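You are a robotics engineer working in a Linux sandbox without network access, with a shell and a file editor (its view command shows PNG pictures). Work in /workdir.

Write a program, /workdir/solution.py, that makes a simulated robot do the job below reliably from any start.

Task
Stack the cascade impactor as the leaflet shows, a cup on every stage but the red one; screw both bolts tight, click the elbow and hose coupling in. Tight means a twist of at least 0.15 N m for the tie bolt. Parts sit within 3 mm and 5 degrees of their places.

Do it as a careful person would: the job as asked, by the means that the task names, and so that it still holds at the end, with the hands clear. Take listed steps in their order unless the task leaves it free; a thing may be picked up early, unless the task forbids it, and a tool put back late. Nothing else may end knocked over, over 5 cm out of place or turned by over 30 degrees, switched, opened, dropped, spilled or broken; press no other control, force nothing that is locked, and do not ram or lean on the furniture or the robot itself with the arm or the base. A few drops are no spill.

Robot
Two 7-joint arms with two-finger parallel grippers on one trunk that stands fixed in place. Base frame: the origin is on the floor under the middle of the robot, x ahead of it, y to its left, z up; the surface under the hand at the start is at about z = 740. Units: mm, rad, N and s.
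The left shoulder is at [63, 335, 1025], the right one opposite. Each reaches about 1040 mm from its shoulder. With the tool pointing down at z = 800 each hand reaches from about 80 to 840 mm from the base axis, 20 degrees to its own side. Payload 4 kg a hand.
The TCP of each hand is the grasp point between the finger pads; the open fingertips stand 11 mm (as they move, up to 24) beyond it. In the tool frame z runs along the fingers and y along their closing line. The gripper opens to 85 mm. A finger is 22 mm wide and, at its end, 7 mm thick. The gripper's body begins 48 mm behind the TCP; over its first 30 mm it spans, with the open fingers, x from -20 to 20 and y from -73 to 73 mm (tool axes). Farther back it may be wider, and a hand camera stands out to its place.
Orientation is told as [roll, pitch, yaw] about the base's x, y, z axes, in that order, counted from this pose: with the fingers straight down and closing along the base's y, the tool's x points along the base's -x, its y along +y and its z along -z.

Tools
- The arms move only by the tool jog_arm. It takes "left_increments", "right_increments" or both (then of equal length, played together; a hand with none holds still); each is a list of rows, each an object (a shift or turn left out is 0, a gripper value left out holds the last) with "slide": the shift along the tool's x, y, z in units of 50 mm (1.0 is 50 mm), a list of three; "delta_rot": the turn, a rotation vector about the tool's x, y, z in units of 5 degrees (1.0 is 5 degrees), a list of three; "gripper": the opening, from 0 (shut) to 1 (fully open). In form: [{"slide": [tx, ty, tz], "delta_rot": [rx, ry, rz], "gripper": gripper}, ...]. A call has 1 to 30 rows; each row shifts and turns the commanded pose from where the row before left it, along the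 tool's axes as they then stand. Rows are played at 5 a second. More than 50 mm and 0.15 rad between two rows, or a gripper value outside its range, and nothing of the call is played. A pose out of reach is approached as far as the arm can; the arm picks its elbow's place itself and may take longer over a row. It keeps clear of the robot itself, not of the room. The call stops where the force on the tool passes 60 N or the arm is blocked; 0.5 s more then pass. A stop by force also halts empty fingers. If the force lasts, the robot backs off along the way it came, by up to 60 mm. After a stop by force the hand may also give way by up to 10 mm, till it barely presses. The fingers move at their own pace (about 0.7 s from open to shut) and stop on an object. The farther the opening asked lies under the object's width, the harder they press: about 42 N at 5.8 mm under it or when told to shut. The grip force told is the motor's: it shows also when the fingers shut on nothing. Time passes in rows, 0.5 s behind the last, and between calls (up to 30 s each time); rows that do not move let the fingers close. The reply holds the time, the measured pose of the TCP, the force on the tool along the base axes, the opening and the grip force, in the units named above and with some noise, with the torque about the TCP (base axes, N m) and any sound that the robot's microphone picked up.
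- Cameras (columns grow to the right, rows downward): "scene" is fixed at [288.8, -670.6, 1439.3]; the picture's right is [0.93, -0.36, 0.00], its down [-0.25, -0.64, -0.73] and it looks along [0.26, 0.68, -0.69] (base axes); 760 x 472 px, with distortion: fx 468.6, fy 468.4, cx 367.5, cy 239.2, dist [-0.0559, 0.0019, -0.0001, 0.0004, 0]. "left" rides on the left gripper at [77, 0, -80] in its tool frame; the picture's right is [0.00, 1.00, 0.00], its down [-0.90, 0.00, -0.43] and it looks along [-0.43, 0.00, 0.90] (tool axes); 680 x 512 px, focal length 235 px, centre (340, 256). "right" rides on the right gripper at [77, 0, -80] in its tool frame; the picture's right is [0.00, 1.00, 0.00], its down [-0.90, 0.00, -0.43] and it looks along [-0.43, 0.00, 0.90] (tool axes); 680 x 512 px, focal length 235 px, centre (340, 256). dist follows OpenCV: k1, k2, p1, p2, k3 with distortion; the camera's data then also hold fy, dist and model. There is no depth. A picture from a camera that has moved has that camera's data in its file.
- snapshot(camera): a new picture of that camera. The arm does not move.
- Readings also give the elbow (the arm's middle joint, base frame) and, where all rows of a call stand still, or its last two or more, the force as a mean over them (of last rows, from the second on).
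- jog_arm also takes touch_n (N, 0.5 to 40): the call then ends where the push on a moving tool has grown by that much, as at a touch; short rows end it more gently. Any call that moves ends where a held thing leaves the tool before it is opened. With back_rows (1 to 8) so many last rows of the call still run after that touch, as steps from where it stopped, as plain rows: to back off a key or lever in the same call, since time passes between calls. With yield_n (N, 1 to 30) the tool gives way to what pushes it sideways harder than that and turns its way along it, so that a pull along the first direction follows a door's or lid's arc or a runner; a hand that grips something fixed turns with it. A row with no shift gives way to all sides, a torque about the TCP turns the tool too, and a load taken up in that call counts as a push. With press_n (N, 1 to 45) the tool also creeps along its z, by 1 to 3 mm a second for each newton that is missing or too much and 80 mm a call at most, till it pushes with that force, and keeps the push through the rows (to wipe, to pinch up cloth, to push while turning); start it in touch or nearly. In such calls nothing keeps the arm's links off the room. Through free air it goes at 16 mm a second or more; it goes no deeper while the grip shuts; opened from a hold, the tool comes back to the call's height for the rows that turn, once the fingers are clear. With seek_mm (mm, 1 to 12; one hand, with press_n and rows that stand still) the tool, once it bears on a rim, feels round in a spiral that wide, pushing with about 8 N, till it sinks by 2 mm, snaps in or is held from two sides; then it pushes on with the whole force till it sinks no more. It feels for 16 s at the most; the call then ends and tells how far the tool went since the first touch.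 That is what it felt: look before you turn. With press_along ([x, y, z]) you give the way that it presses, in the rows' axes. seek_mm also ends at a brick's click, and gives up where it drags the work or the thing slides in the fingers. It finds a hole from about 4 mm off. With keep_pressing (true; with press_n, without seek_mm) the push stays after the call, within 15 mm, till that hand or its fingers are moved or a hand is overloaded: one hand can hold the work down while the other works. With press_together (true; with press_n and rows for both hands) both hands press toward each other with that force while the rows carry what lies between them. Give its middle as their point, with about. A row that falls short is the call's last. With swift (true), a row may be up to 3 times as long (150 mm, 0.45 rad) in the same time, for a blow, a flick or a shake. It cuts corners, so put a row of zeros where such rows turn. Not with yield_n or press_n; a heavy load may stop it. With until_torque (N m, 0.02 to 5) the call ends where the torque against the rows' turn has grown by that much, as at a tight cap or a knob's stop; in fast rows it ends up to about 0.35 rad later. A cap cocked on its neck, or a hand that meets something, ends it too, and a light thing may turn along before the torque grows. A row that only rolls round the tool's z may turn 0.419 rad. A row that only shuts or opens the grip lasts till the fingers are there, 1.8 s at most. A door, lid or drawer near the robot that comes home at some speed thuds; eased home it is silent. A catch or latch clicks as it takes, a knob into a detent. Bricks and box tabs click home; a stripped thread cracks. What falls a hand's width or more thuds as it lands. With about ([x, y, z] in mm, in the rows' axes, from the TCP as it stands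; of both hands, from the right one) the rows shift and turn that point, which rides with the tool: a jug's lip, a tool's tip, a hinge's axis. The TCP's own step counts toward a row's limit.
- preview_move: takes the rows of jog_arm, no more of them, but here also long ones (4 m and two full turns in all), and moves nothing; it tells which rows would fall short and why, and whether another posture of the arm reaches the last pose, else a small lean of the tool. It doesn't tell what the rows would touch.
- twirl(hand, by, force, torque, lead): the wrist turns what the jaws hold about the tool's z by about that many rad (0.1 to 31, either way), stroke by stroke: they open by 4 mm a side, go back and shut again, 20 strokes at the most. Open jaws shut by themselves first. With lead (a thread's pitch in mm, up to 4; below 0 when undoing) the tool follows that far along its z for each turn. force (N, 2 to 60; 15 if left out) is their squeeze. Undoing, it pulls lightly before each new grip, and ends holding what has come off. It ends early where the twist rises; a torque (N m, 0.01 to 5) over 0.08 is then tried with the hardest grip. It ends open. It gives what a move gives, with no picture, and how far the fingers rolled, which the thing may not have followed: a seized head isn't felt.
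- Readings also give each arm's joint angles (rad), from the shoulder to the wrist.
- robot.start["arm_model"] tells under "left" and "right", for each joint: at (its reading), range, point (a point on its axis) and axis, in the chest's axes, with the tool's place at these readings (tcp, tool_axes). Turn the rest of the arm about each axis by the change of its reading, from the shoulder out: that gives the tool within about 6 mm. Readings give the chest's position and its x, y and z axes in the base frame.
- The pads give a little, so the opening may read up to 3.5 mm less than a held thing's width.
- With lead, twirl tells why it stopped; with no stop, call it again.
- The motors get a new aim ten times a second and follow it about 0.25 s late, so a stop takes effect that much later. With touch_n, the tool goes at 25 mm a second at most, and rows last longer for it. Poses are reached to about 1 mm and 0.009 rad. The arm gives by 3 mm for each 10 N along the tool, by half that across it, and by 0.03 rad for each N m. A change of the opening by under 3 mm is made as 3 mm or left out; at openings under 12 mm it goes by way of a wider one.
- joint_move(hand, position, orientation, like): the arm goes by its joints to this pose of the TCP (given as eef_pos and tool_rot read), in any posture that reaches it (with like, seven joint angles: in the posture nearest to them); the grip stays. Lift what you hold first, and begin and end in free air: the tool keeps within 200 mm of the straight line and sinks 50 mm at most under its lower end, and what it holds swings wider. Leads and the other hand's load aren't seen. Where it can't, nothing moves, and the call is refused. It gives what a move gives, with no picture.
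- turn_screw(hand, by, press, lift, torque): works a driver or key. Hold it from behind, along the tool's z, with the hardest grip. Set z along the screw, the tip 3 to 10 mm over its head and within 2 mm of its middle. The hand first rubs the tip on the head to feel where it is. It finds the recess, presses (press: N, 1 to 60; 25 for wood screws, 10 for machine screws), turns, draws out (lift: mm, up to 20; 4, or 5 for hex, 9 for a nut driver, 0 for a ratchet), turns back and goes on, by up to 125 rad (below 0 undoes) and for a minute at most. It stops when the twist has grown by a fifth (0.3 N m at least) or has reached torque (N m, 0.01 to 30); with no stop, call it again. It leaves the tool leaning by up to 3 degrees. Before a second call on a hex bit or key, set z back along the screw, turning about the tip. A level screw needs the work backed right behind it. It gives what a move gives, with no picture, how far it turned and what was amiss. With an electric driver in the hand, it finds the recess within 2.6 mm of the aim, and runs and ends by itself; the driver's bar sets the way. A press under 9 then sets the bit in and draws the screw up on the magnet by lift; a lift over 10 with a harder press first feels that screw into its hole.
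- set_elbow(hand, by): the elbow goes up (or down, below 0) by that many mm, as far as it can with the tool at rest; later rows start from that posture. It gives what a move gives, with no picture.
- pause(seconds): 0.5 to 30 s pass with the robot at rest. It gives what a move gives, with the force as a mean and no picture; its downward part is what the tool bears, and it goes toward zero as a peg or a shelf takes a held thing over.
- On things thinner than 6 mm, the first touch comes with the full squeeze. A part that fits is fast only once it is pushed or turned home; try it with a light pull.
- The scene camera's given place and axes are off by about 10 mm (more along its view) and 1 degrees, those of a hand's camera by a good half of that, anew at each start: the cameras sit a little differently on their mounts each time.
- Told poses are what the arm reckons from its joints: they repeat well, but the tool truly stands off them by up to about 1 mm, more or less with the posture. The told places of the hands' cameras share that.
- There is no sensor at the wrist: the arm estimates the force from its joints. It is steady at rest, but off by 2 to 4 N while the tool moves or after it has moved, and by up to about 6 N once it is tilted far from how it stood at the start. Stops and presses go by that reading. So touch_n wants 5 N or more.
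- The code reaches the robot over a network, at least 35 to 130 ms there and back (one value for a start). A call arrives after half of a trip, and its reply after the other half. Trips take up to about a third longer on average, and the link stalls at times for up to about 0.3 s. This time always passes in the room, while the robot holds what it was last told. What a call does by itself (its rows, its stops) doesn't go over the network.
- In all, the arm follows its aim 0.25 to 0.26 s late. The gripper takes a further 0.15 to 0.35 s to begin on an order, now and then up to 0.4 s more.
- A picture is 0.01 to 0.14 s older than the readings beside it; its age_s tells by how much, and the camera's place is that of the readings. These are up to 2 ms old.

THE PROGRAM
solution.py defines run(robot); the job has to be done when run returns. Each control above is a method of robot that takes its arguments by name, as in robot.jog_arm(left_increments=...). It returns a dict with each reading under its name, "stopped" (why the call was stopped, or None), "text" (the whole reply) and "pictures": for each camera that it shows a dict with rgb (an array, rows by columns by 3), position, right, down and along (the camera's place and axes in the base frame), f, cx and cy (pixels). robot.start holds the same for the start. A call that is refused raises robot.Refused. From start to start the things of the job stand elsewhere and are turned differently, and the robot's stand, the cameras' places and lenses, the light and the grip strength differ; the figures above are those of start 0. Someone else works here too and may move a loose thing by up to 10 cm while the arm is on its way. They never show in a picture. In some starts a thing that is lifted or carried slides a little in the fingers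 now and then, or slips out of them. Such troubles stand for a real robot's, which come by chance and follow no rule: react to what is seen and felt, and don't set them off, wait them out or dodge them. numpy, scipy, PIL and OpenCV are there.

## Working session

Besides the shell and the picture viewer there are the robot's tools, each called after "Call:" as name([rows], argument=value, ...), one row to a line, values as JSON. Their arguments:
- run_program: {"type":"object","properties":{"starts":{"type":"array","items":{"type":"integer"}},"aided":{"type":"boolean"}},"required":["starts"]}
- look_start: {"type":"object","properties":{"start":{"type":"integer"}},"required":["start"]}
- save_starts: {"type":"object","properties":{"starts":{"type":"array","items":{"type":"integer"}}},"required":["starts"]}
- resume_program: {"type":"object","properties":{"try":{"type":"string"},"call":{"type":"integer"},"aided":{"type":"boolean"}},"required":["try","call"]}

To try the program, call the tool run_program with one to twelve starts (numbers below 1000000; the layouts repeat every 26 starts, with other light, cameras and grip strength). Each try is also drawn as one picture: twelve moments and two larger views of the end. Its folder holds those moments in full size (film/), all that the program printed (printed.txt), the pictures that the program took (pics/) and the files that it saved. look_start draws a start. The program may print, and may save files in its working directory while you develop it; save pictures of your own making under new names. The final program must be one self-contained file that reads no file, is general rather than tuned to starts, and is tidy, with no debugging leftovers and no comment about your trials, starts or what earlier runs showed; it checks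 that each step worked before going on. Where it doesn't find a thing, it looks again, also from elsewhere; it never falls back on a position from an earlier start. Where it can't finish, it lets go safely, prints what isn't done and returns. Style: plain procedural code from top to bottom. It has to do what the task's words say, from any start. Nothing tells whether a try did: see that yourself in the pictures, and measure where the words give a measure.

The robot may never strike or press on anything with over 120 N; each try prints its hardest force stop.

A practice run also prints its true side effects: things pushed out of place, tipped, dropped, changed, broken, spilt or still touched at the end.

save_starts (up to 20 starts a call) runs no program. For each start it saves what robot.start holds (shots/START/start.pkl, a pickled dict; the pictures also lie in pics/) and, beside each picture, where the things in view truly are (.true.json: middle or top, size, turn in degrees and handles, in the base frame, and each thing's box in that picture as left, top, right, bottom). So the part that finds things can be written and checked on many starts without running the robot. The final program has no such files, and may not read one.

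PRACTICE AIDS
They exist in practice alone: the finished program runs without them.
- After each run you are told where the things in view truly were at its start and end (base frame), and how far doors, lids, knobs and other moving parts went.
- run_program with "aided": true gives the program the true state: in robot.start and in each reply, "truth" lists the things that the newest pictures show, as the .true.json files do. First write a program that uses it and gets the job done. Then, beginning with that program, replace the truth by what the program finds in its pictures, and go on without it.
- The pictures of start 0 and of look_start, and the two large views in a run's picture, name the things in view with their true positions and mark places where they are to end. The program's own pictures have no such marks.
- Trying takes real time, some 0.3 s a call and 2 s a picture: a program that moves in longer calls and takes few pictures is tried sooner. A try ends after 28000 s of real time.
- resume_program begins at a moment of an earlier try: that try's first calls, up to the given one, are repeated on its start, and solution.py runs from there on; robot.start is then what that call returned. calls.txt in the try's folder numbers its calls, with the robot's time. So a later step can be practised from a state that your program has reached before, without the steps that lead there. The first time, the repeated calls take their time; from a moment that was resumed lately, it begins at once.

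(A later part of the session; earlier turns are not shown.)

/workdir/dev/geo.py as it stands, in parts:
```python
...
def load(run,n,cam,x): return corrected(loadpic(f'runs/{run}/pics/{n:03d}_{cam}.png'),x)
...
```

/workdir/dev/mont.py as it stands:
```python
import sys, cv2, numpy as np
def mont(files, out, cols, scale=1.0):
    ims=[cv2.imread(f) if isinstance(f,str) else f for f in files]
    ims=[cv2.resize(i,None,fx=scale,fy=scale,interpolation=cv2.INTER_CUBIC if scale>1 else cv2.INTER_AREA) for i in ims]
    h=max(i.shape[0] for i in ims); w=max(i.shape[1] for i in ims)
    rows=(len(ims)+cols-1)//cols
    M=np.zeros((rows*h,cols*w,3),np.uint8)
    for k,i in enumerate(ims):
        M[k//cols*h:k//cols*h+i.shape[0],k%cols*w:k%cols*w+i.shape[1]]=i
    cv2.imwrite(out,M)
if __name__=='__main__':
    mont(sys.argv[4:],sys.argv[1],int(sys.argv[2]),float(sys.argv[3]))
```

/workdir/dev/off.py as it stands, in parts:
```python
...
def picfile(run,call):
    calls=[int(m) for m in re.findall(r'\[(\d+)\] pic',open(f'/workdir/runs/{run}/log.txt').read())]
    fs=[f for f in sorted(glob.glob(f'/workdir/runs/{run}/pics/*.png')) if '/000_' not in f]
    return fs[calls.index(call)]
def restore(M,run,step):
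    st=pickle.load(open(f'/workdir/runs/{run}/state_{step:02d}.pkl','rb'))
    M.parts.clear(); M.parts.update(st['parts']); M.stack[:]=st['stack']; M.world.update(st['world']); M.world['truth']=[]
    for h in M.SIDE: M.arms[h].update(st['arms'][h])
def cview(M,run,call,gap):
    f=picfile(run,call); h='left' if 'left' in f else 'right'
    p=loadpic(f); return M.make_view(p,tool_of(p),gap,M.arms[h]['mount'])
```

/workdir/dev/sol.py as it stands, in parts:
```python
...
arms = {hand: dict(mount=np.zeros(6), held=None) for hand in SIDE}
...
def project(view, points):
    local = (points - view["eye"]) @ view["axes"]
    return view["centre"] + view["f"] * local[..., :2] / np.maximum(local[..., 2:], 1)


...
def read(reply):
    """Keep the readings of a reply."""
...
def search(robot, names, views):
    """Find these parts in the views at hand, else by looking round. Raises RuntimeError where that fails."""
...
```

Call:
run_program(starts=[2,12,13,16,19,22,23,25,33,36,40,134], aided=true)

```text
start 2: the program ran to its end; ended at 951 s after 446 calls; force stops 0; side effects: none; picture: runs/030_start2/film.png
truly, at the start (base frame, mm): black filter stage middle [545.0, 184.0, 753.0], turned -151.0 degrees; collection cup middle [605.0, -183.0, 746.0], turned -5.0 degrees; purple jet stage middle [780.0, -26.0, 753.0], turned -39.0 degrees; collection cup middle [465.0, 131.0, 746.0], turned -100.0 degrees; blue jet stage middle [645.0, 306.0, 753.0], turned -109.0 degrees; collection cup middle [470.0, -360.0, 746.0], turned -12.0 degrees; green jet stage middle [547.0, 95.0, 753.0], turned 80.0 degrees; collection cup middle [692.0, -393.0, 746.0], turned -98.0 degrees; yellow jet stage middle [650.0, 396.0, 753.0], turned -65.0 degrees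; collection cup middle [503.0, -150.0, 746.0], turned -180.0 degrees; orange jet stage middle [532.0, 404.0, 753.0], turned -108.0 degrees; collection cup middle [562.0, -253.0, 746.0], turned 64.0 degrees; red jet stage middle [468.0, 42.0, 753.0], turned 96.0 degrees; inlet cone middle [775.0, 252.0, 769.0], turned 30.0 degrees; tie bolt middle [724.0, -148.0, 838.0], turned -94.0 degrees; tie bolt middle [719.0, -208.0, 838.0], turned -94.0 degrees
truly, at the end (base frame, mm): black filter stage middle [559.0, 198.0, 753.0], turned -133.0 degrees; collection cup middle [605.0, -183.0, 746.0], turned -5.0 degrees; purple jet stage middle [780.0, -26.0, 753.0], turned -47.0 degrees; collection cup middle [464.0, 131.0, 746.0], turned -99.0 degrees; blue jet stage middle [646.0, 305.0, 753.0], turned -103.0 degrees; collection cup middle [470.0, -360.0, 746.0], turned -12.0 degrees; green jet stage middle [547.0, 94.0, 753.0], turned 80.0 degrees; collection cup middle [691.0, -393.0, 746.0], turned -101.0 degrees; yellow jet stage middle [651.0, 395.0, 753.0], turned -65.0 degrees; collection cup middle [536.0, -79.0, 746.0], turned -154.0 degrees; orange jet stage middle [532.0, 405.0, 753.0], turned -109.0 degrees; collection cup middle [562.0, -252.0, 746.0], turned 66.0 degrees; red jet stage middle [468.0, 42.0, 753.0], turned 100.0 degrees; tie bolt middle [724.0, -148.0, 838.0], turned -94.0 degrees; tie bolt middle [719.0, -208.0, 838.0], turned -94.0 degrees; throat elbow middle [700.0, -317.0, 808.0], turned -94.0 degrees
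cycles 58 c113/35:38 c29/35:1 s31/5:21

start 12: the program ran to its end; ended at 910 s after 444 calls; force stops 0; side effects: none; picture: runs/030_start12/film.png
truly, at the start (base frame, mm): black filter stage middle [493.0, 217.0, 753.0], turned -136.0 degrees; collection cup middle [769.0, -62.0, 746.0], turned -109.0 degrees; purple jet stage middle [664.0, 106.0, 753.0], turned -91.0 degrees; collection cup middle [483.0, -196.0, 746.0], turned 86.0 degrees; blue jet stage middle [616.0, 188.0, 753.0], turned 28.0 degrees; collection cup middle [577.0, -238.0, 746.0], turned -62.0 degrees; green jet stage middle [576.0, 79.0, 753.0], turned 43.0 degrees; collection cup middle [490.0, -309.0, 746.0], turned 171.0 degrees; yellow jet stage middle [645.0, 312.0, 753.0], turned 15.0 degrees; collection cup middle [581.0, -314.0, 746.0], turned 129.0 degrees; orange jet stage middle [522.0, -57.0, 753.0], turned -6.0 degrees; collection cup middle [561.0, -445.0, 746.0], turned -62.0 degrees; red jet stage middle [800.0, 213.0, 753.0], turned -89.0 degrees; inlet cone middle [791.0, 66.0, 769.0], turned 82.0 degrees; tie bolt middle [700.0, -227.0, 838.0], turned -80.0 degrees; tie bolt middle [710.0, -286.0, 838.0], turned -80.0 degrees
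truly, at the end (base frame, mm): black filter stage middle [493.0, 217.0, 753.0], turned -136.0 degrees; collection cup middle [771.0, -62.0, 746.0], turned -106.0 degrees; purple jet stage middle [664.0, 106.0, 753.0], turned -93.0 degrees; collection cup middle [484.0, -196.0, 746.0], turned 77.0 degrees; blue jet stage middle [589.0, 10.0, 761.0], turned -7.0 degrees; collection cup middle [579.0, -237.0, 746.0], turned -66.0 degrees; green jet stage middle [575.0, 78.0, 753.0], turned 35.0 degrees; collection cup middle [489.0, -308.0, 746.0], turned 179.0 degrees; yellow jet stage middle [645.0, 312.0, 753.0], turned 15.0 degrees; collection cup middle [577.0, -310.0, 746.0], turned 123.0 degrees; orange jet stage middle [523.0, -57.0, 753.0], turned -10.0 degrees; collection cup middle [560.0, -445.0, 746.0], turned -62.0 degrees; red jet stage middle [800.0, 204.0, 753.0], turned -85.0 degrees; inlet cone middle [791.0, 66.0, 769.0], turned 82.0 degrees; tie bolt middle [700.0, -227.0, 838.0], turned -80.0 degrees; tie bolt middle [710.0, -286.0, 838.0], turned -80.0 degrees
cycles 56 s29/15:9 s82/10:15 BAD(call 131 (155, 21.0)) c29/35:2 c29/35:7

start 13: the program ran to its end; ended at 911 s after 438 calls; force stops 0; side effects: none; picture: runs/030_start13/film.png
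truly, at the start (base frame, mm): black filter stage middle [508.0, 378.0, 753.0], turned -29.0 degrees; collection cup middle [512.0, 51.0, 746.0], turned -137.0 degrees; purple jet stage middle [562.0, -64.0, 753.0], turned -166.0 degrees; collection cup middle [531.0, -243.0, 746.0], turned 79.0 degrees; blue jet stage middle [620.0, 427.0, 753.0], turned -141.0 degrees; collection cup middle [469.0, -154.0, 746.0], turned -30.0 degrees; green jet stage middle [569.0, 540.0, 753.0], turned -126.0 degrees; collection cup middle [787.0, 121.0, 746.0], turned 33.0 degrees; yellow jet stage middle [543.0, 195.0, 753.0], turned 169.0 degrees; collection cup middle [545.0, -329.0, 746.0], turned 158.0 degrees; orange jet stage middle [750.0, 354.0, 753.0], turned -172.0 degrees; collection cup middle [804.0, 19.0, 746.0], turned -74.0 degrees; red jet stage middle [471.0, 283.0, 753.0], turned -177.0 degrees; inlet cone middle [657.0, 241.0, 769.0], turned 38.0 degrees; tie bolt middle [695.0, -72.0, 838.0], turned -81.0 degrees; tie bolt middle [705.0, -131.0, 838.0], turned -81.0 degrees
truly, at the end (base frame, mm): black filter stage middle [509.0, 378.0, 753.0], turned -24.0 degrees; collection cup middle [509.0, 53.0, 746.0], turned -135.0 degrees; purple jet stage middle [570.0, 66.0, 752.0], turned -154.0 degrees; collection cup middle [614.0, -274.0, 746.0], turned 85.0 degrees; blue jet stage middle [633.0, 421.0, 753.0], turned -137.0 degrees; collection cup middle [468.0, -153.0, 746.0], turned -30.0 degrees; green jet stage middle [576.0, 367.0, 753.0], turned -95.0 degrees; collection cup middle [787.0, 121.0, 746.0], turned 33.0 degrees; yellow jet stage middle [543.0, 195.0, 753.0], turned 175.0 degrees; collection cup middle [573.0, -153.0, 746.0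], turned -169.0 degrees; orange jet stage middle [749.0, 354.0, 753.0], turned -169.0 degrees; collection cup middle [801.0, 52.0, 746.0], turned -56.0 degrees; red jet stage middle [470.0, 282.0, 753.0], turned -177.0 degrees; inlet cone middle [657.0, 241.0, 769.0], turned 38.0 degrees; tie bolt middle [695.0, -72.0, 838.0], turned -81.0 degrees; tie bolt middle [705.0, -131.0, 838.0], turned -81.0 degrees
OTHER cup 6 the fingers did not close on cup 6
cycles 56 s72/10:46 BAD(call 64 (180, 12.0)) c152/35:53 c154/35:3 s73/5:63 s31/5:13 c94/35:23

start 16: the program ran to its end; ended at 974 s after 462 calls; force stops 0; side effects: none; picture: runs/030_start16/film.png
truly, at the start (base frame, mm): black filter stage middle [466.0, 154.0, 753.0], turned 148.0 degrees; collection cup middle [482.0, 50.0, 746.0], turned -96.0 degrees; purple jet stage middle [557.0, 22.0, 753.0], turned 101.0 degrees; collection cup middle [447.0, -92.0, 746.0], turned -74.0 degrees; blue jet stage middle [526.0, -83.0, 753.0], turned 144.0 degrees; collection cup middle [453.0, -382.0, 746.0], turned 130.0 degrees; green jet stage middle [505.0, -244.0, 753.0], turned 1.0 degrees; collection cup middle [515.0, -158.0, 746.0], turned -3.0 degrees; yellow jet stage middle [797.0, 249.0, 753.0], turned -61.0 degrees; collection cup middle [800.0, -112.0, 746.0], turned -84.0 degrees; orange jet stage middle [509.0, 247.0, 753.0], turned 150.0 degrees; collection cup middle [629.0, -312.0, 746.0], turned 67.0 degrees; red jet stage middle [643.0, 269.0, 753.0], turned 30.0 degrees; inlet cone middle [683.0, 80.0, 769.0], turned -80.0 degrees; tie bolt middle [729.0, -282.0, 838.0], turned -84.0 degrees; tie bolt middle [735.0, -342.0, 838.0], turned -84.0 degrees
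truly, at the end (base frame, mm): black filter stage middle [459.0, 157.0, 753.0], turned 149.0 degrees; collection cup middle [482.0, 49.0, 746.0], turned -101.0 degrees; collection cup middle [446.0, -92.0, 746.0], turned -74.0 degrees; blue jet stage middle [527.0, -82.0, 753.0], turned 146.0 degrees; collection cup middle [454.0, -271.0, 746.0], turned -83.0 degrees; green jet stage middle [505.0, -244.0, 753.0], turned -1.0 degrees; collection cup middle [515.0, -159.0, 746.0], turned -14.0 degrees; yellow jet stage middle [797.0, 248.0, 753.0], turned -57.0 degrees; collection cup middle [800.0, -113.0, 746.0], turned -81.0 degrees; orange jet stage middle [509.0, 247.0, 753.0], turned 151.0 degrees; collection cup middle [627.0, -313.0, 746.0], turned 69.0 degrees; red jet stage middle [615.0, 223.0, 753.0], turned 7.0 degrees; inlet cone middle [683.0, 80.0, 769.0], turned -80.0 degrees; tie bolt middle [729.0, -282.0, 838.0], turned -84.0 degrees; tie bolt middle [735.0, -342.0, 838.0], turned -84.0 degrees; throat elbow middle [735.0, -453.0, 808.0], turned -84.0 degrees
cycles 58 s34/20:37 c214/35:86 BAD(call 263 (180, 6.0)) s31/15:7 s30/5:3

start 19: the program ran to its end; ended at 889 s after 417 calls; force stops 0; side effects: none; picture: runs/030_start19/film.png
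truly, at the start (base frame, mm): black filter stage middle [537.0, 238.0, 753.0], turned 3.0 degrees; collection cup middle [564.0, -527.0, 746.0], turned -162.0 degrees; purple jet stage middle [779.0, -72.0, 753.0], turned 145.0 degrees; collection cup middle [789.0, -212.0, 746.0], turned -25.0 degrees; blue jet stage middle [519.0, 350.0, 753.0], turned -139.0 degrees; collection cup middle [536.0, -306.0, 746.0], turned -137.0 degrees; green jet stage middle [582.0, 114.0, 753.0], turned -110.0 degrees; collection cup middle [515.0, -201.0, 746.0], turned -165.0 degrees; yellow jet stage middle [481.0, -106.0, 753.0], turned 129.0 degrees; collection cup middle [504.0, 84.0, 746.0], turned -96.0 degrees; orange jet stage middle [760.0, 287.0, 753.0], turned -58.0 degrees; collection cup middle [874.0, -374.0, 746.0], turned 69.0 degrees; red jet stage middle [650.0, 276.0, 753.0], turned 141.0 degrees; inlet cone middle [718.0, 132.0, 769.0], turned -26.0 degrees; tie bolt middle [687.0, -207.0, 838.0], turned -104.0 degrees; tie bolt middle [672.0, -265.0, 838.0], turned -104.0 degrees
truly, at the end (base frame, mm): black filter stage middle [537.0, 238.0, 753.0], turned 3.0 degrees; collection cup middle [564.0, -528.0, 746.0], turned -164.0 degrees; purple jet stage middle [779.0, -72.0, 753.0], turned 140.0 degrees; collection cup middle [777.0, -219.0, 746.0], turned -30.0 degrees; blue jet stage middle [519.0, 351.0, 753.0], turned -139.0 degrees; collection cup middle [535.0, -306.0, 746.0], turned -140.0 degrees; green jet stage middle [582.0, 115.0, 753.0], turned -114.0 degrees; collection cup middle [620.0, -172.0, 746.0], turned -30.0 degrees; yellow jet stage middle [481.0, -106.0, 753.0], turned 129.0 degrees; collection cup middle [491.0, 56.0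, 746.0], turned -91.0 degrees; orange jet stage middle [760.0, 287.0, 753.0], turned -57.0 degrees; collection cup middle [872.0, -375.0, 746.0], turned 74.0 degrees; red jet stage middle [650.0, 276.0, 753.0], turned 140.0 degrees; inlet cone middle [718.0, 132.0, 769.0], turned -26.0 degrees; tie bolt middle [687.0, -207.0, 838.0], turned -104.0 degrees; tie bolt middle [672.0, -265.0, 838.0], turned -104.0 degrees
cycles 55 c64/35:44 c93/35:47 c129/35:40 BAD(call 212 (180, 6.0)) c92/35:38

start 22: the program ran to its end; ended at 941 s after 456 calls; force stops 0; side effects: none; picture: runs/030_start22/film.png
truly, at the start (base frame, mm): black filter stage middle [601.0, 404.0, 753.0], turned 41.0 degrees; collection cup middle [458.0, -254.0, 746.0], turned 162.0 degrees; purple jet stage middle [674.0, 177.0, 753.0], turned -153.0 degrees; collection cup middle [578.0, -117.0, 746.0], turned -131.0 degrees; blue jet stage middle [481.0, 392.0, 753.0], turned -13.0 degrees; collection cup middle [502.0, -415.0, 746.0], turned -1.0 degrees; green jet stage middle [471.0, -50.0, 753.0], turned 145.0 degrees; collection cup middle [439.0, -158.0, 746.0], turned -170.0 degrees; yellow jet stage middle [478.0, 104.0, 753.0], turned -99.0 degrees; collection cup middle [777.0, 36.0, 746.0], turned 175.0 degrees; orange jet stage middle [568.0, 177.0, 753.0], turned -128.0 degrees; collection cup middle [528.0, -196.0, 746.0], turned 42.0 degrees; red jet stage middle [485.0, 302.0, 753.0], turned 127.0 degrees; inlet cone middle [731.0, 356.0, 769.0], turned 17.0 degrees; tie bolt middle [700.0, -161.0, 838.0], turned -73.0 degrees; tie bolt middle [717.0, -219.0, 838.0], turned -73.0 degrees
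truly, at the end (base frame, mm): black filter stage middle [604.0, 386.0, 753.0], turned 37.0 degrees; collection cup middle [458.0, -255.0, 746.0], turned 165.0 degrees; purple jet stage middle [632.0, 137.0, 760.0], turned -157.0 degrees; collection cup middle [579.0, -119.0, 746.0], turned -134.0 degrees; blue jet stage middle [482.0, 393.0, 753.0], turned -11.0 degrees; collection cup middle [498.0, -414.0, 746.0], turned -2.0 degrees; green jet stage middle [472.0, -50.0, 753.0], turned 146.0 degrees; collection cup middle [475.0, -204.0, 746.0], turned -169.0 degrees; yellow jet stage middle [480.0, 94.0, 753.0], turned -103.0 degrees; collection cup middle [779.0, 38.0, 746.0], turned 178.0 degrees; orange jet stage middle [569.0, 176.0, 753.0], turned -127.0 degrees; collection cup middle [524.0, -192.0, 746.0], turned 33.0 degrees; red jet stage middle [484.0, 301.0, 753.0], turned 131.0 degrees; inlet cone middle [731.0, 356.0, 769.0], turned 17.0 degrees; tie bolt middle [700.0, -161.0, 838.0], turned -73.0 degrees; tie bolt middle [717.0, -219.0, 838.0], turned -73.0 degrees
OTHER cup 3 the fingers did not close on cup 3
cycles 55 c29/35:2 c8/35:7 s30/10:19 s48/5:19 s30/5:9 s73/5:69 BAD(call 266 (18, 20.0)) c30/35:5 c28/35:2

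start 23: the program ran to its end; ended at 924 s after 418 calls; force stops 0; side effects: none; picture: runs/030_start23/film.png
truly, at the start (base frame, mm): black filter stage middle [763.0, 396.0, 753.0], turned 128.0 degrees; collection cup middle [590.0, -101.0, 746.0], turned 106.0 degrees; purple jet stage middle [761.0, 89.0, 753.0], turned -92.0 degrees; collection cup middle [476.0, 142.0, 746.0], turned -114.0 degrees; blue jet stage middle [624.0, 480.0, 753.0], turned 66.0 degrees; collection cup middle [816.0, -256.0, 746.0], turned 145.0 degrees; green jet stage middle [525.0, 62.0, 753.0], turned 143.0 degrees; collection cup middle [449.0, -105.0, 746.0], turned 91.0 degrees; yellow jet stage middle [654.0, 248.0, 753.0], turned 124.0 degrees; collection cup middle [476.0, -356.0, 746.0], turned -65.0 degrees; orange jet stage middle [489.0, 456.0, 753.0], turned -175.0 degrees; collection cup middle [556.0, -24.0, 746.0], turned -6.0 degrees; red jet stage middle [542.0, 352.0, 753.0], turned -73.0 degrees; inlet cone middle [760.0, 242.0, 769.0], turned 114.0 degrees; tie bolt middle [691.0, -62.0, 838.0], turned -82.0 degrees; tie bolt middle [700.0, -121.0, 838.0], turned -82.0 degrees
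truly, at the end (base frame, mm): black filter stage middle [766.0, 395.0, 753.0], turned 123.0 degrees; collection cup middle [589.0, -102.0, 746.0], turned 113.0 degrees; purple jet stage middle [764.0, 87.0, 753.0], turned -95.0 degrees; collection cup middle [476.0, 142.0, 746.0], turned -114.0 degrees; blue jet stage middle [625.0, 481.0, 753.0], turned 64.0 degrees; collection cup middle [818.0, -262.0, 746.0], turned 150.0 degrees; collection cup middle [447.0, -106.0, 746.0], turned 87.0 degrees; yellow jet stage middle [605.0, 233.0, 753.0], turned 113.0 degrees; collection cup middle [483.0, -308.0, 746.0], turned -68.0 degrees; orange jet stage middle [486.0, 463.0, 753.0], turned -179.0 degrees; collection cup middle [555.0, -23.0, 746.0], turned -14.0 degrees; red jet stage middle [543.0, 352.0, 753.0], turned -71.0 degrees; inlet cone middle [760.0, 242.0, 769.0], turned 114.0 degrees; tie bolt middle [691.0, -62.0, 838.0], turned -82.0 degrees; tie bolt middle [700.0, -121.0, 838.0], turned -82.0 degrees; throat elbow middle [704.0, -232.0, 808.0], turned -82.0 degrees
cycles 52 c30/35:2 c27/30:6 s29/0:8 s32/5:18 c32/35:64

start 25: the program ran to its end; ended at 855 s after 399 calls; force stops 0; side effects: none; picture: runs/030_start25/film.png
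truly, at the start (base frame, mm): black filter stage middle [493.0, -18.0, 753.0], turned -110.0 degrees; collection cup middle [557.0, -287.0, 746.0], turned -114.0 degrees; purple jet stage middle [808.0, 16.0, 753.0], turned -168.0 degrees; collection cup middle [477.0, -362.0, 746.0], turned -7.0 degrees; blue jet stage middle [704.0, 182.0, 753.0], turned 30.0 degrees; collection cup middle [471.0, -264.0, 746.0], turned 71.0 degrees; green jet stage middle [523.0, 258.0, 753.0], turned 122.0 degrees; collection cup middle [548.0, 141.0, 746.0], turned 51.0 degrees; yellow jet stage middle [709.0, 366.0, 753.0], turned -1.0 degrees; collection cup middle [490.0, -148.0, 746.0], turned -146.0 degrees; orange jet stage middle [617.0, 463.0, 753.0], turned 124.0 degrees; collection cup middle [815.0, -129.0, 746.0], turned -77.0 degrees; red jet stage middle [439.0, 139.0, 753.0], turned -87.0 degrees; inlet cone middle [832.0, 259.0, 769.0], turned 90.0 degrees; tie bolt middle [686.0, -162.0, 838.0], turned -78.0 degrees; tie bolt middle [699.0, -221.0, 838.0], turned -78.0 degrees
truly, at the end (base frame, mm): black filter stage middle [494.0, -16.0, 753.0], turned -116.0 degrees; collection cup middle [556.0, -287.0, 746.0], turned -118.0 degrees; purple jet stage middle [807.0, 34.0, 753.0], turned 177.0 degrees; collection cup middle [556.0, -132.0, 746.0], turned 37.0 degrees; blue jet stage middle [584.0, 78.0, 763.0], turned 25.0 degrees; collection cup middle [471.0, -264.0, 746.0], turned 71.0 degrees; green jet stage middle [528.0, 260.0, 753.0], turned 137.0 degrees; collection cup middle [547.0, 141.0, 746.0], turned 46.0 degrees; yellow jet stage middle [690.0, 343.0, 753.0], turned -21.0 degrees; collection cup middle [490.0, -148.0, 746.0], turned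 -150.0 degrees; orange jet stage middle [617.0, 463.0, 753.0], turned 124.0 degrees; collection cup middle [806.0, -127.0, 746.0], turned -72.0 degrees; red jet stage middle [438.0, 140.0, 753.0], turned -93.0 degrees; inlet cone middle [832.0, 259.0, 769.0], turned 90.0 degrees; tie bolt middle [685.0, -164.0, 838.0], turned -78.0 degrees; tie bolt middle [698.0, -221.0, 838.0], turned -78.0 degrees
cycles 51 s30/25:18 s32/-0:64 s93/5:19 BAD(call 273 (26, 23.0)) c63/35:52 c40/35:68 s31/5:30

start 33: the program ran to its end; ended at 949 s after 448 calls; force stops 0; side effects: none; picture: runs/030_start33/film.png
truly, at the start (base frame, mm): black filter stage middle [483.0, 258.0, 753.0], turned -24.0 degrees; collection cup middle [598.0, -156.0, 746.0], turned 90.0 degrees; purple jet stage middle [674.0, 159.0, 753.0], turned -60.0 degrees; collection cup middle [624.0, -336.0, 746.0], turned 141.0 degrees; blue jet stage middle [626.0, 339.0, 753.0], turned -92.0 degrees; collection cup middle [660.0, -207.0, 746.0], turned 93.0 degrees; green jet stage middle [516.0, 51.0, 753.0], turned -10.0 degrees; collection cup middle [577.0, -471.0, 746.0], turned -169.0 degrees; yellow jet stage middle [520.0, 161.0, 753.0], turned 72.0 degrees; collection cup middle [751.0, -73.0, 746.0], turned -164.0 degrees; orange jet stage middle [504.0, 413.0, 753.0], turned 8.0 degrees; collection cup middle [489.0, -138.0, 746.0], turned -40.0 degrees; red jet stage middle [597.0, 251.0, 753.0], turned -172.0 degrees; inlet cone middle [768.0, 130.0, 769.0], turned -91.0 degrees; tie bolt middle [743.0, -176.0, 838.0], turned -94.0 degrees; tie bolt middle [739.0, -236.0, 838.0], turned -94.0 degrees
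truly, at the end (base frame, mm): black filter stage middle [482.0, 257.0, 753.0], turned -32.0 degrees; collection cup middle [586.0, -165.0, 746.0], turned -82.0 degrees; purple jet stage middle [675.0, 160.0, 753.0], turned -60.0 degrees; collection cup middle [560.0, -70.0, 746.0], turned -163.0 degrees; blue jet stage middle [628.0, 341.0, 753.0], turned -93.0 degrees; collection cup middle [662.0, -207.0, 746.0], turned 97.0 degrees; green jet stage middle [506.0, 42.0, 753.0], turned -35.0 degrees; collection cup middle [519.0, -351.0, 746.0], turned -170.0 degrees; yellow jet stage middle [510.0, 149.0, 753.0], turned 75.0 degrees; collection cup middle [747.0, -74.0, 746.0], turned -168.0 degrees; orange jet stage middle [545.0, 423.0, 753.0], turned 16.0 degrees; collection cup middle [489.0, -137.0, 746.0], turned -35.0 degrees; red jet stage middle [597.0, 251.0, 753.0], turned -176.0 degrees; inlet cone middle [768.0, 130.0, 769.0], turned -91.0 degrees; tie bolt middle [743.0, -176.0, 838.0], turned -94.0 degrees; tie bolt middle [739.0, -236.0, 838.0], turned -94.0 degrees
cycles 57 s49/20:70 c32/30:3 s32/5:3 c13/35:15 s31/5:15 c154/35:134 c119/35:51

start 36: the program ran to its end; ended at 863 s after 424 calls; force stops 0; side effects: none; picture: runs/030_start36/film.png
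truly, at the start (base frame, mm): black filter stage middle [496.0, 174.0, 753.0], turned -150.0 degrees; collection cup middle [535.0, 51.0, 746.0], turned 17.0 degrees; purple jet stage middle [650.0, 123.0, 753.0], turned 81.0 degrees; collection cup middle [524.0, -189.0, 746.0], turned -54.0 degrees; blue jet stage middle [613.0, 210.0, 753.0], turned 118.0 degrees; collection cup middle [581.0, -457.0, 746.0], turned -158.0 degrees; green jet stage middle [456.0, 56.0, 753.0], turned 52.0 degrees; collection cup middle [555.0, -99.0, 746.0], turned -65.0 degrees; yellow jet stage middle [784.0, 94.0, 753.0], turned -133.0 degrees; collection cup middle [466.0, -116.0, 746.0], turned -147.0 degrees; orange jet stage middle [604.0, 384.0, 753.0], turned 178.0 degrees; collection cup middle [499.0, -19.0, 746.0], turned -3.0 degrees; red jet stage middle [762.0, -109.0, 753.0], turned 30.0 degrees; inlet cone middle [725.0, 271.0, 769.0], turned 108.0 degrees; tie bolt middle [713.0, -213.0, 838.0], turned -123.0 degrees; tie bolt middle [680.0, -263.0, 838.0], turned -123.0 degrees
truly, at the end (base frame, mm): black filter stage middle [529.0, 169.0, 753.0], turned 153.0 degrees; collection cup middle [535.0, 51.0, 746.0], turned 17.0 degrees; purple jet stage middle [652.0, 123.0, 753.0], turned 79.0 degrees; collection cup middle [523.0, -189.0, 746.0], turned -49.0 degrees; blue jet stage middle [613.0, 210.0, 753.0], turned 118.0 degrees; collection cup middle [581.0, -457.0, 746.0], turned -158.0 degrees; green jet stage middle [456.0, 56.0, 753.0], turned 52.0 degrees; collection cup middle [555.0, -99.0, 746.0], turned -61.0 degrees; yellow jet stage middle [784.0, 94.0, 753.0], turned -133.0 degrees; collection cup middle [464.0, -116.0, 746.0], turned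 -150.0 degrees; orange jet stage middle [603.0, 383.0, 753.0], turned 176.0 degrees; collection cup middle [499.0, -20.0, 746.0], turned -1.0 degrees; red jet stage middle [761.0, -110.0, 753.0], turned 28.0 degrees; inlet cone middle [725.0, 271.0, 769.0], turned 108.0 degrees; tie bolt middle [713.0, -213.0, 838.0], turned -123.0 degrees; tie bolt middle [680.0, -263.0, 838.0], turned -123.0 degrees
cycles 56 s36/10:0 s33/5:19

start 40: the program ran to its end; ended at 927 s after 426 calls; force stops 0; side effects: none; picture: runs/030_start40/film.png
truly, at the start (base frame, mm): black filter stage middle [547.0, 235.0, 753.0], turned -22.0 degrees; collection cup middle [545.0, -156.0, 746.0], turned 109.0 degrees; purple jet stage middle [802.0, 263.0, 753.0], turned -61.0 degrees; collection cup middle [822.0, -203.0, 746.0], turned 113.0 degrees; blue jet stage middle [638.0, 381.0, 753.0], turned -159.0 degrees; collection cup middle [473.0, -87.0, 746.0], turned 46.0 degrees; green jet stage middle [772.0, -49.0, 753.0], turned 94.0 degrees; collection cup middle [651.0, -320.0, 746.0], turned -110.0 degrees; yellow jet stage middle [523.0, -6.0, 753.0], turned -109.0 degrees; collection cup middle [617.0, -191.0, 746.0], turned -56.0 degrees; orange jet stage middle [532.0, 362.0, 753.0], turned 117.0 degrees; collection cup middle [553.0, -318.0, 746.0], turned 108.0 degrees; red jet stage middle [511.0, 101.0, 753.0], turned -158.0 degrees; inlet cone middle [668.0, 138.0, 769.0], turned 158.0 degrees; tie bolt middle [726.0, -145.0, 838.0], turned -89.0 degrees; tie bolt middle [727.0, -205.0, 838.0], turned -89.0 degrees
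truly, at the end (base frame, mm): black filter stage middle [545.0, 234.0, 753.0], turned -24.0 degrees; collection cup middle [546.0, -157.0, 746.0], turned 105.0 degrees; purple jet stage middle [802.0, 262.0, 753.0], turned -60.0 degrees; collection cup middle [798.0, -191.0, 746.0], turned 119.0 degrees; blue jet stage middle [639.0, 382.0, 753.0], turned -162.0 degrees; collection cup middle [474.0, -86.0, 746.0], turned 46.0 degrees; green jet stage middle [772.0, -49.0, 753.0], turned 93.0 degrees; collection cup middle [650.0, -319.0, 746.0], turned -106.0 degrees; yellow jet stage middle [522.0, -6.0, 753.0], turned -99.0 degrees; collection cup middle [615.0, -192.0, 746.0], turned -47.0 degrees; orange jet stage middle [532.0, 362.0, 753.0], turned 117.0 degrees; collection cup middle [550.0, -319.0, 746.0], turned 110.0 degrees; red jet stage middle [508.0, 105.0, 753.0], turned -130.0 degrees; inlet cone middle [668.0, 138.0, 769.0], turned 158.0 degrees; tie bolt middle [726.0, -145.0, 838.0], turned -89.0 degrees; tie bolt middle [727.0, -205.0, 838.0], turned -89.0 degrees
cycles 50 c29/35:3 s32/10:4 s30/15:0 c29/35:2 c150/25:26 s30/5:1 s20/5:3

start 134: the program ran to its end; ended at 994 s after 451 calls; force stops 0; side effects: none; picture: runs/030_start134/film.png
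truly, at the start (base frame, mm): black filter stage middle [567.0, 384.0, 753.0], turned -142.0 degrees; collection cup middle [721.0, -479.0, 746.0], turned 73.0 degrees; purple jet stage middle [663.0, 108.0, 753.0], turned -178.0 degrees; collection cup middle [557.0, -67.0, 746.0], turned 36.0 degrees; blue jet stage middle [598.0, 277.0, 753.0], turned -117.0 degrees; collection cup middle [538.0, -174.0, 746.0], turned 127.0 degrees; green jet stage middle [841.0, -184.0, 753.0], turned -74.0 degrees; collection cup middle [820.0, -416.0, 746.0], turned -121.0 degrees; yellow jet stage middle [809.0, 138.0, 753.0], turned -21.0 degrees; collection cup middle [562.0, -464.0, 746.0], turned -148.0 degrees; orange jet stage middle [550.0, 137.0, 753.0], turned -141.0 degrees; collection cup middle [531.0, -241.0, 746.0], turned -99.0 degrees; red jet stage middle [701.0, 215.0, 753.0], turned -91.0 degrees; inlet cone middle [823.0, 305.0, 769.0], turned 132.0 degrees; tie bolt middle [677.0, -237.0, 838.0], turned -75.0 degrees; tie bolt middle [693.0, -295.0, 838.0], turned -75.0 degrees
truly, at the end (base frame, mm): black filter stage middle [567.0, 383.0, 753.0], turned -139.0 degrees; collection cup middle [720.0, -479.0, 746.0], turned 73.0 degrees; purple jet stage middle [579.0, 9.0, 753.0], turned 177.0 degrees; collection cup middle [556.0, -66.0, 746.0], turned 29.0 degrees; blue jet stage middle [615.0, 218.0, 753.0], turned -144.0 degrees; collection cup middle [540.0, -173.0, 746.0], turned 129.0 degrees; green jet stage middle [840.0, -184.0, 753.0], turned -66.0 degrees; collection cup middle [814.0, -309.0, 746.0], turned -135.0 degrees; yellow jet stage middle [809.0, 138.0, 753.0], turned -26.0 degrees; collection cup middle [552.0, -465.0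, 746.0], turned -143.0 degrees; orange jet stage middle [582.0, 125.0, 753.0], turned -175.0 degrees; collection cup middle [531.0, -241.0, 746.0], turned -104.0 degrees; red jet stage middle [755.0, 160.0, 753.0], turned -83.0 degrees; inlet cone middle [823.0, 305.0, 769.0], turned 132.0 degrees; tie bolt middle [677.0, -237.0, 838.0], turned -75.0 degrees; tie bolt middle [693.0, -295.0, 838.0], turned -75.0 degrees
cycles 58 c30/35:9 s59/20:55 s43/15:35 c38/35:15 s33/15:44 s33/20:29 c124/25:65 c29/35:4
```

```bash
cd /workdir
grep -h "   SLIP" runs/030_start{12,13,16,19,22,25}/log.txt | grep -E "SLIP (131|64|263|212|266|273) " | cut -c1-260; cat > /tmp/v.py <<'EOF'
import sys; sys.path.insert(0,'/workdir/dev')
from off import *
import sol as M
ims=[]
for s,c in ((12,131),(13,64),(16,263),(19,212),(22,266),(25,273)):
    run=f'030_start{s}'; log=open(f'/workdir/runs/{run}/log.txt').read()
    t=eval(re.search(rf'   SLIP {c} [^{{]*({{.*)',log).group(1))
    f=picfile(run,c+3); im=cv2.imread(f); b=t['box']; cx,cy=(b[0]+b[2])//2,(b[1]+b[3])//2
    ims.append(cv2.warpAffine(im,np.array([[3.,0,210-3*cx],[0,3,190-3*cy]]),(420,380),flags=cv2.INTER_CUBIC))
cv2.imwrite('/workdir/view/a.png',np.vstack([np.hstack(ims[:3]),np.hstack(ims[3:])]))
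EOF
python /tmp/v.py; grep -B12 "OTHER" runs/030_start{13,22}/log.txt | cut -c1-200
```

```text
   SLIP 131 blue [595.  -4. 822.] {'name': 'blue jet stage', 'centre': [589.0, 10.0, 761.0], 'size': [56.0, 56.0, 25.0], 'yaw': -7.0, 'tilt': 155, 'foot_top_z': [734.0, 787.0]}
   SLIP 64 purple [603.  34. 812.] {'name': 'purple jet stage', 'centre': [570.0, 66.0, 752.0], 'size': [56.0, 56.0, 25.0], 'yaw': -154.0, 'tilt': 180, 'foot_top_z': [740.0, 765.0]}
   SLIP 263 cup 6 [ 481. -353.  954.] {'name': 'collection cup', 'centre': [454.0, -271.0, 746.0], 'size': [38.0, 38.0, 13.0], 'yaw': -83.0, 'tilt': 180, 'foot_top_z': [740.0, 753.0]}
   SLIP 212 cup 3 [ 633. -134.  869.] {'name': 'collection cup', 'centre': [620.0, -172.0, 746.0], 'size': [38.0, 38.0, 13.0], 'yaw': -30.0, 'tilt': 180, 'foot_top_z': [740.0, 753.0]}
   SLIP 266 purple [604.  74. 813.] {'name': 'purple jet stage', 'centre': [632.0, 137.0, 760.0], 'size': [56.0, 56.0, 25.0], 'yaw': -157.0, 'tilt': 18, 'foot_top_z': [737.0, 784.0]}
   SLIP 273 blue [593.  61. 833.] {'name': 'blue jet stage', 'centre': [584.0, 78.0, 763.0], 'size': [56.0, 56.0, 25.0], 'yaw': 25.0, 'tilt': 26, 'foot_top_z': [736.0, 790.0]}
runs/030_start13/log.txt-    stock cup 3 [512.  51. 740.] 0.61 0 6
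runs/030_start13/log.txt-    stock cup 4 [804.  19. 740.] 0.58 0 6
runs/030_start13/log.txt-    stock cup 5 [788. 121. 740.] 0.57 0 6
runs/030_start13/log.txt-    stock cup 6 [ 532. -243.  740.] 0.59 0 6
runs/030_start13/log.txt-tables [740.2 740.3] base [650.7  79.5 740.2] -0.1
runs/030_start13/log.txt-cup 6 t=45.9 right cost 12.1 at [ 528. -236.  771.] [-60.  35.]
runs/030_start13/log.txt-    [28] pic right gap 
runs/030_start13/log.txt-    sight cup 6 r=0.65 moved [-0.3  0.9  0. ] yaw 0.0 | true err [0.2 0.8 0.7] at [531.0, -243.0, 746.0] tilt 0 yaw 79.0
runs/030_start13/log.txt-      err [ 0.  -0.   0.1] [2. 1. 2.] 
runs/030_start13/log.txt-      err [-0.1  0.6  0.2] [2. 1. 2.] 
runs/030_start13/log.txt-    end [-0.1  0.6  0.2] [ 1.  -0.6 -0.3]
runs/030_start13/log.txt-    gap 31.2 q [ 0.96  0.91  0.59  1.86  0.32  0.51 -1.9 ]
runs/030_start13/log.txt:OTHER cup 6 the fingers did not close on cup 6
--
runs/030_start22/log.txt-    [124] jog_arm stopped in row 11 (right hand): the held thing left the tool; the commanded pose is now the measured one 
runs/030_start22/log.txt-    lost at [ 0. -1.  8.] 30.9
runs/030_start22/log.txt-      err [ 0.3 -0.2 -0.2] [0. 0. 0.] 
runs/030_start22/log.txt-    [127] pic right gap 
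runs/030_start22/log.txt-   SLIP 124 cup 4 [ 529. -196.  748.] {'name': 'collection cup', 'centre': [524.0, -192.0, 746.0], 'size': [38.0, 38.0, 13.0], 'yaw': 33.0, 'tilt': 0, 'foot_top_z': [740.0, 75
runs/030_start22/log.txt-cup 3 t=280.5 right cost 12.8 at [ 442. -166.  770.] [105.  35.]
runs/030_start22/log.txt-    [129] pic right gap 
runs/030_start22/log.txt-    sight cup 3 r=0.56 moved [0.2 1.2 0. ] yaw 0.0 | true err [0.9 0.1 0.2] at [439.0, -158.0, 746.0] tilt 0 yaw -170.0
runs/030_start22/log.txt-      err [ 0.5 -0.1 -0.2] [ 4. -5. -6.] 
runs/030_start22/log.txt-      err [ 0.7 -0.2 -0.2] [ 3. -3.  4.] 
runs/030_start22/log.txt-    end [ 0.7 -0.2 -0.2] [ 0.   1.7 -1.3]
runs/030_start22/log.txt-    gap 30.9 q [-0.33  0.88 -0.46  1.92 -0.43  0.6   2.22]
runs/030_start22/log.txt:OTHER cup 3 the fingers did not close on cup 3Traceback (most recent call last):
  File "/tmp/v.py", line 8, in <module>
    f=picfile(run,c+3); im=cv2.imread(f); b=t['box']; cx,cy=(b[0]+b[2])//2,(b[1]+b[3])//2
                                            ~^^^^^^^
KeyError: 'box'
```

View /workdir/view/a.png

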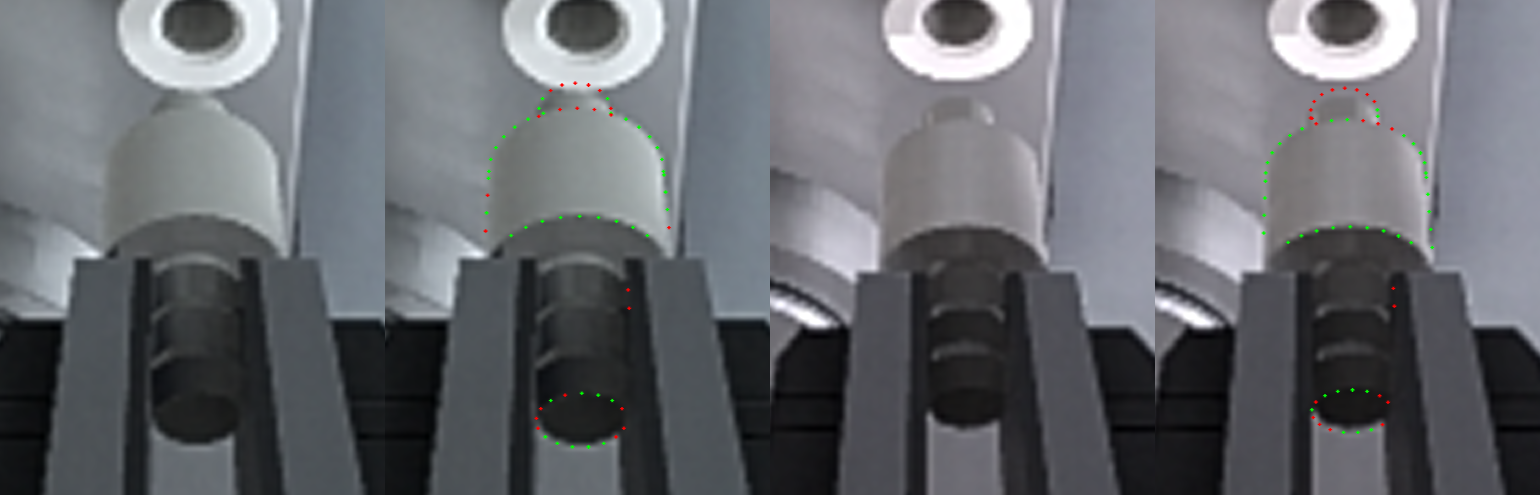

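```bash
cd /workdir; cat > /tmp/v.py <<'EOF'
import sys; sys.path.insert(0,'/workdir/dev')
from off import *
import sol as M
ims=[]
for s,c in ((12,131),(13,64),(16,263),(19,212),(22,266),(25,273)):
    run=f'030_start{s}'; log=open(f'/workdir/runs/{run}/log.txt').read()
    t=eval(re.search(rf'   SLIP {c} [^{{]*({{.*)',log).group(1))
    restore(M,run,0) if 0 else None
    st=pickle.load(open(f'/workdir/runs/{run}/slip_{c}.pkl','rb'))
    for h in M.SIDE: M.arms[h].update(st['arms'][h])
    v=cview(M,run,c+3,60); cx,cy=M.project(v,np.array(t['centre'])); im=v['rgb'][:,:,::-1]
    ims.append(cv2.warpAffine(im,np.array([[3.,0,210-3*cx],[0,3,190-3*cy]]),(420,380),flags=cv2.INTER_CUBIC))
cv2.imwrite('/workdir/view/a.png',np.vstack([np.hstack(ims[:3]),np.hstack(ims[3:])]))
EOF
python /tmp/v.py
```

```text
(no output)
```

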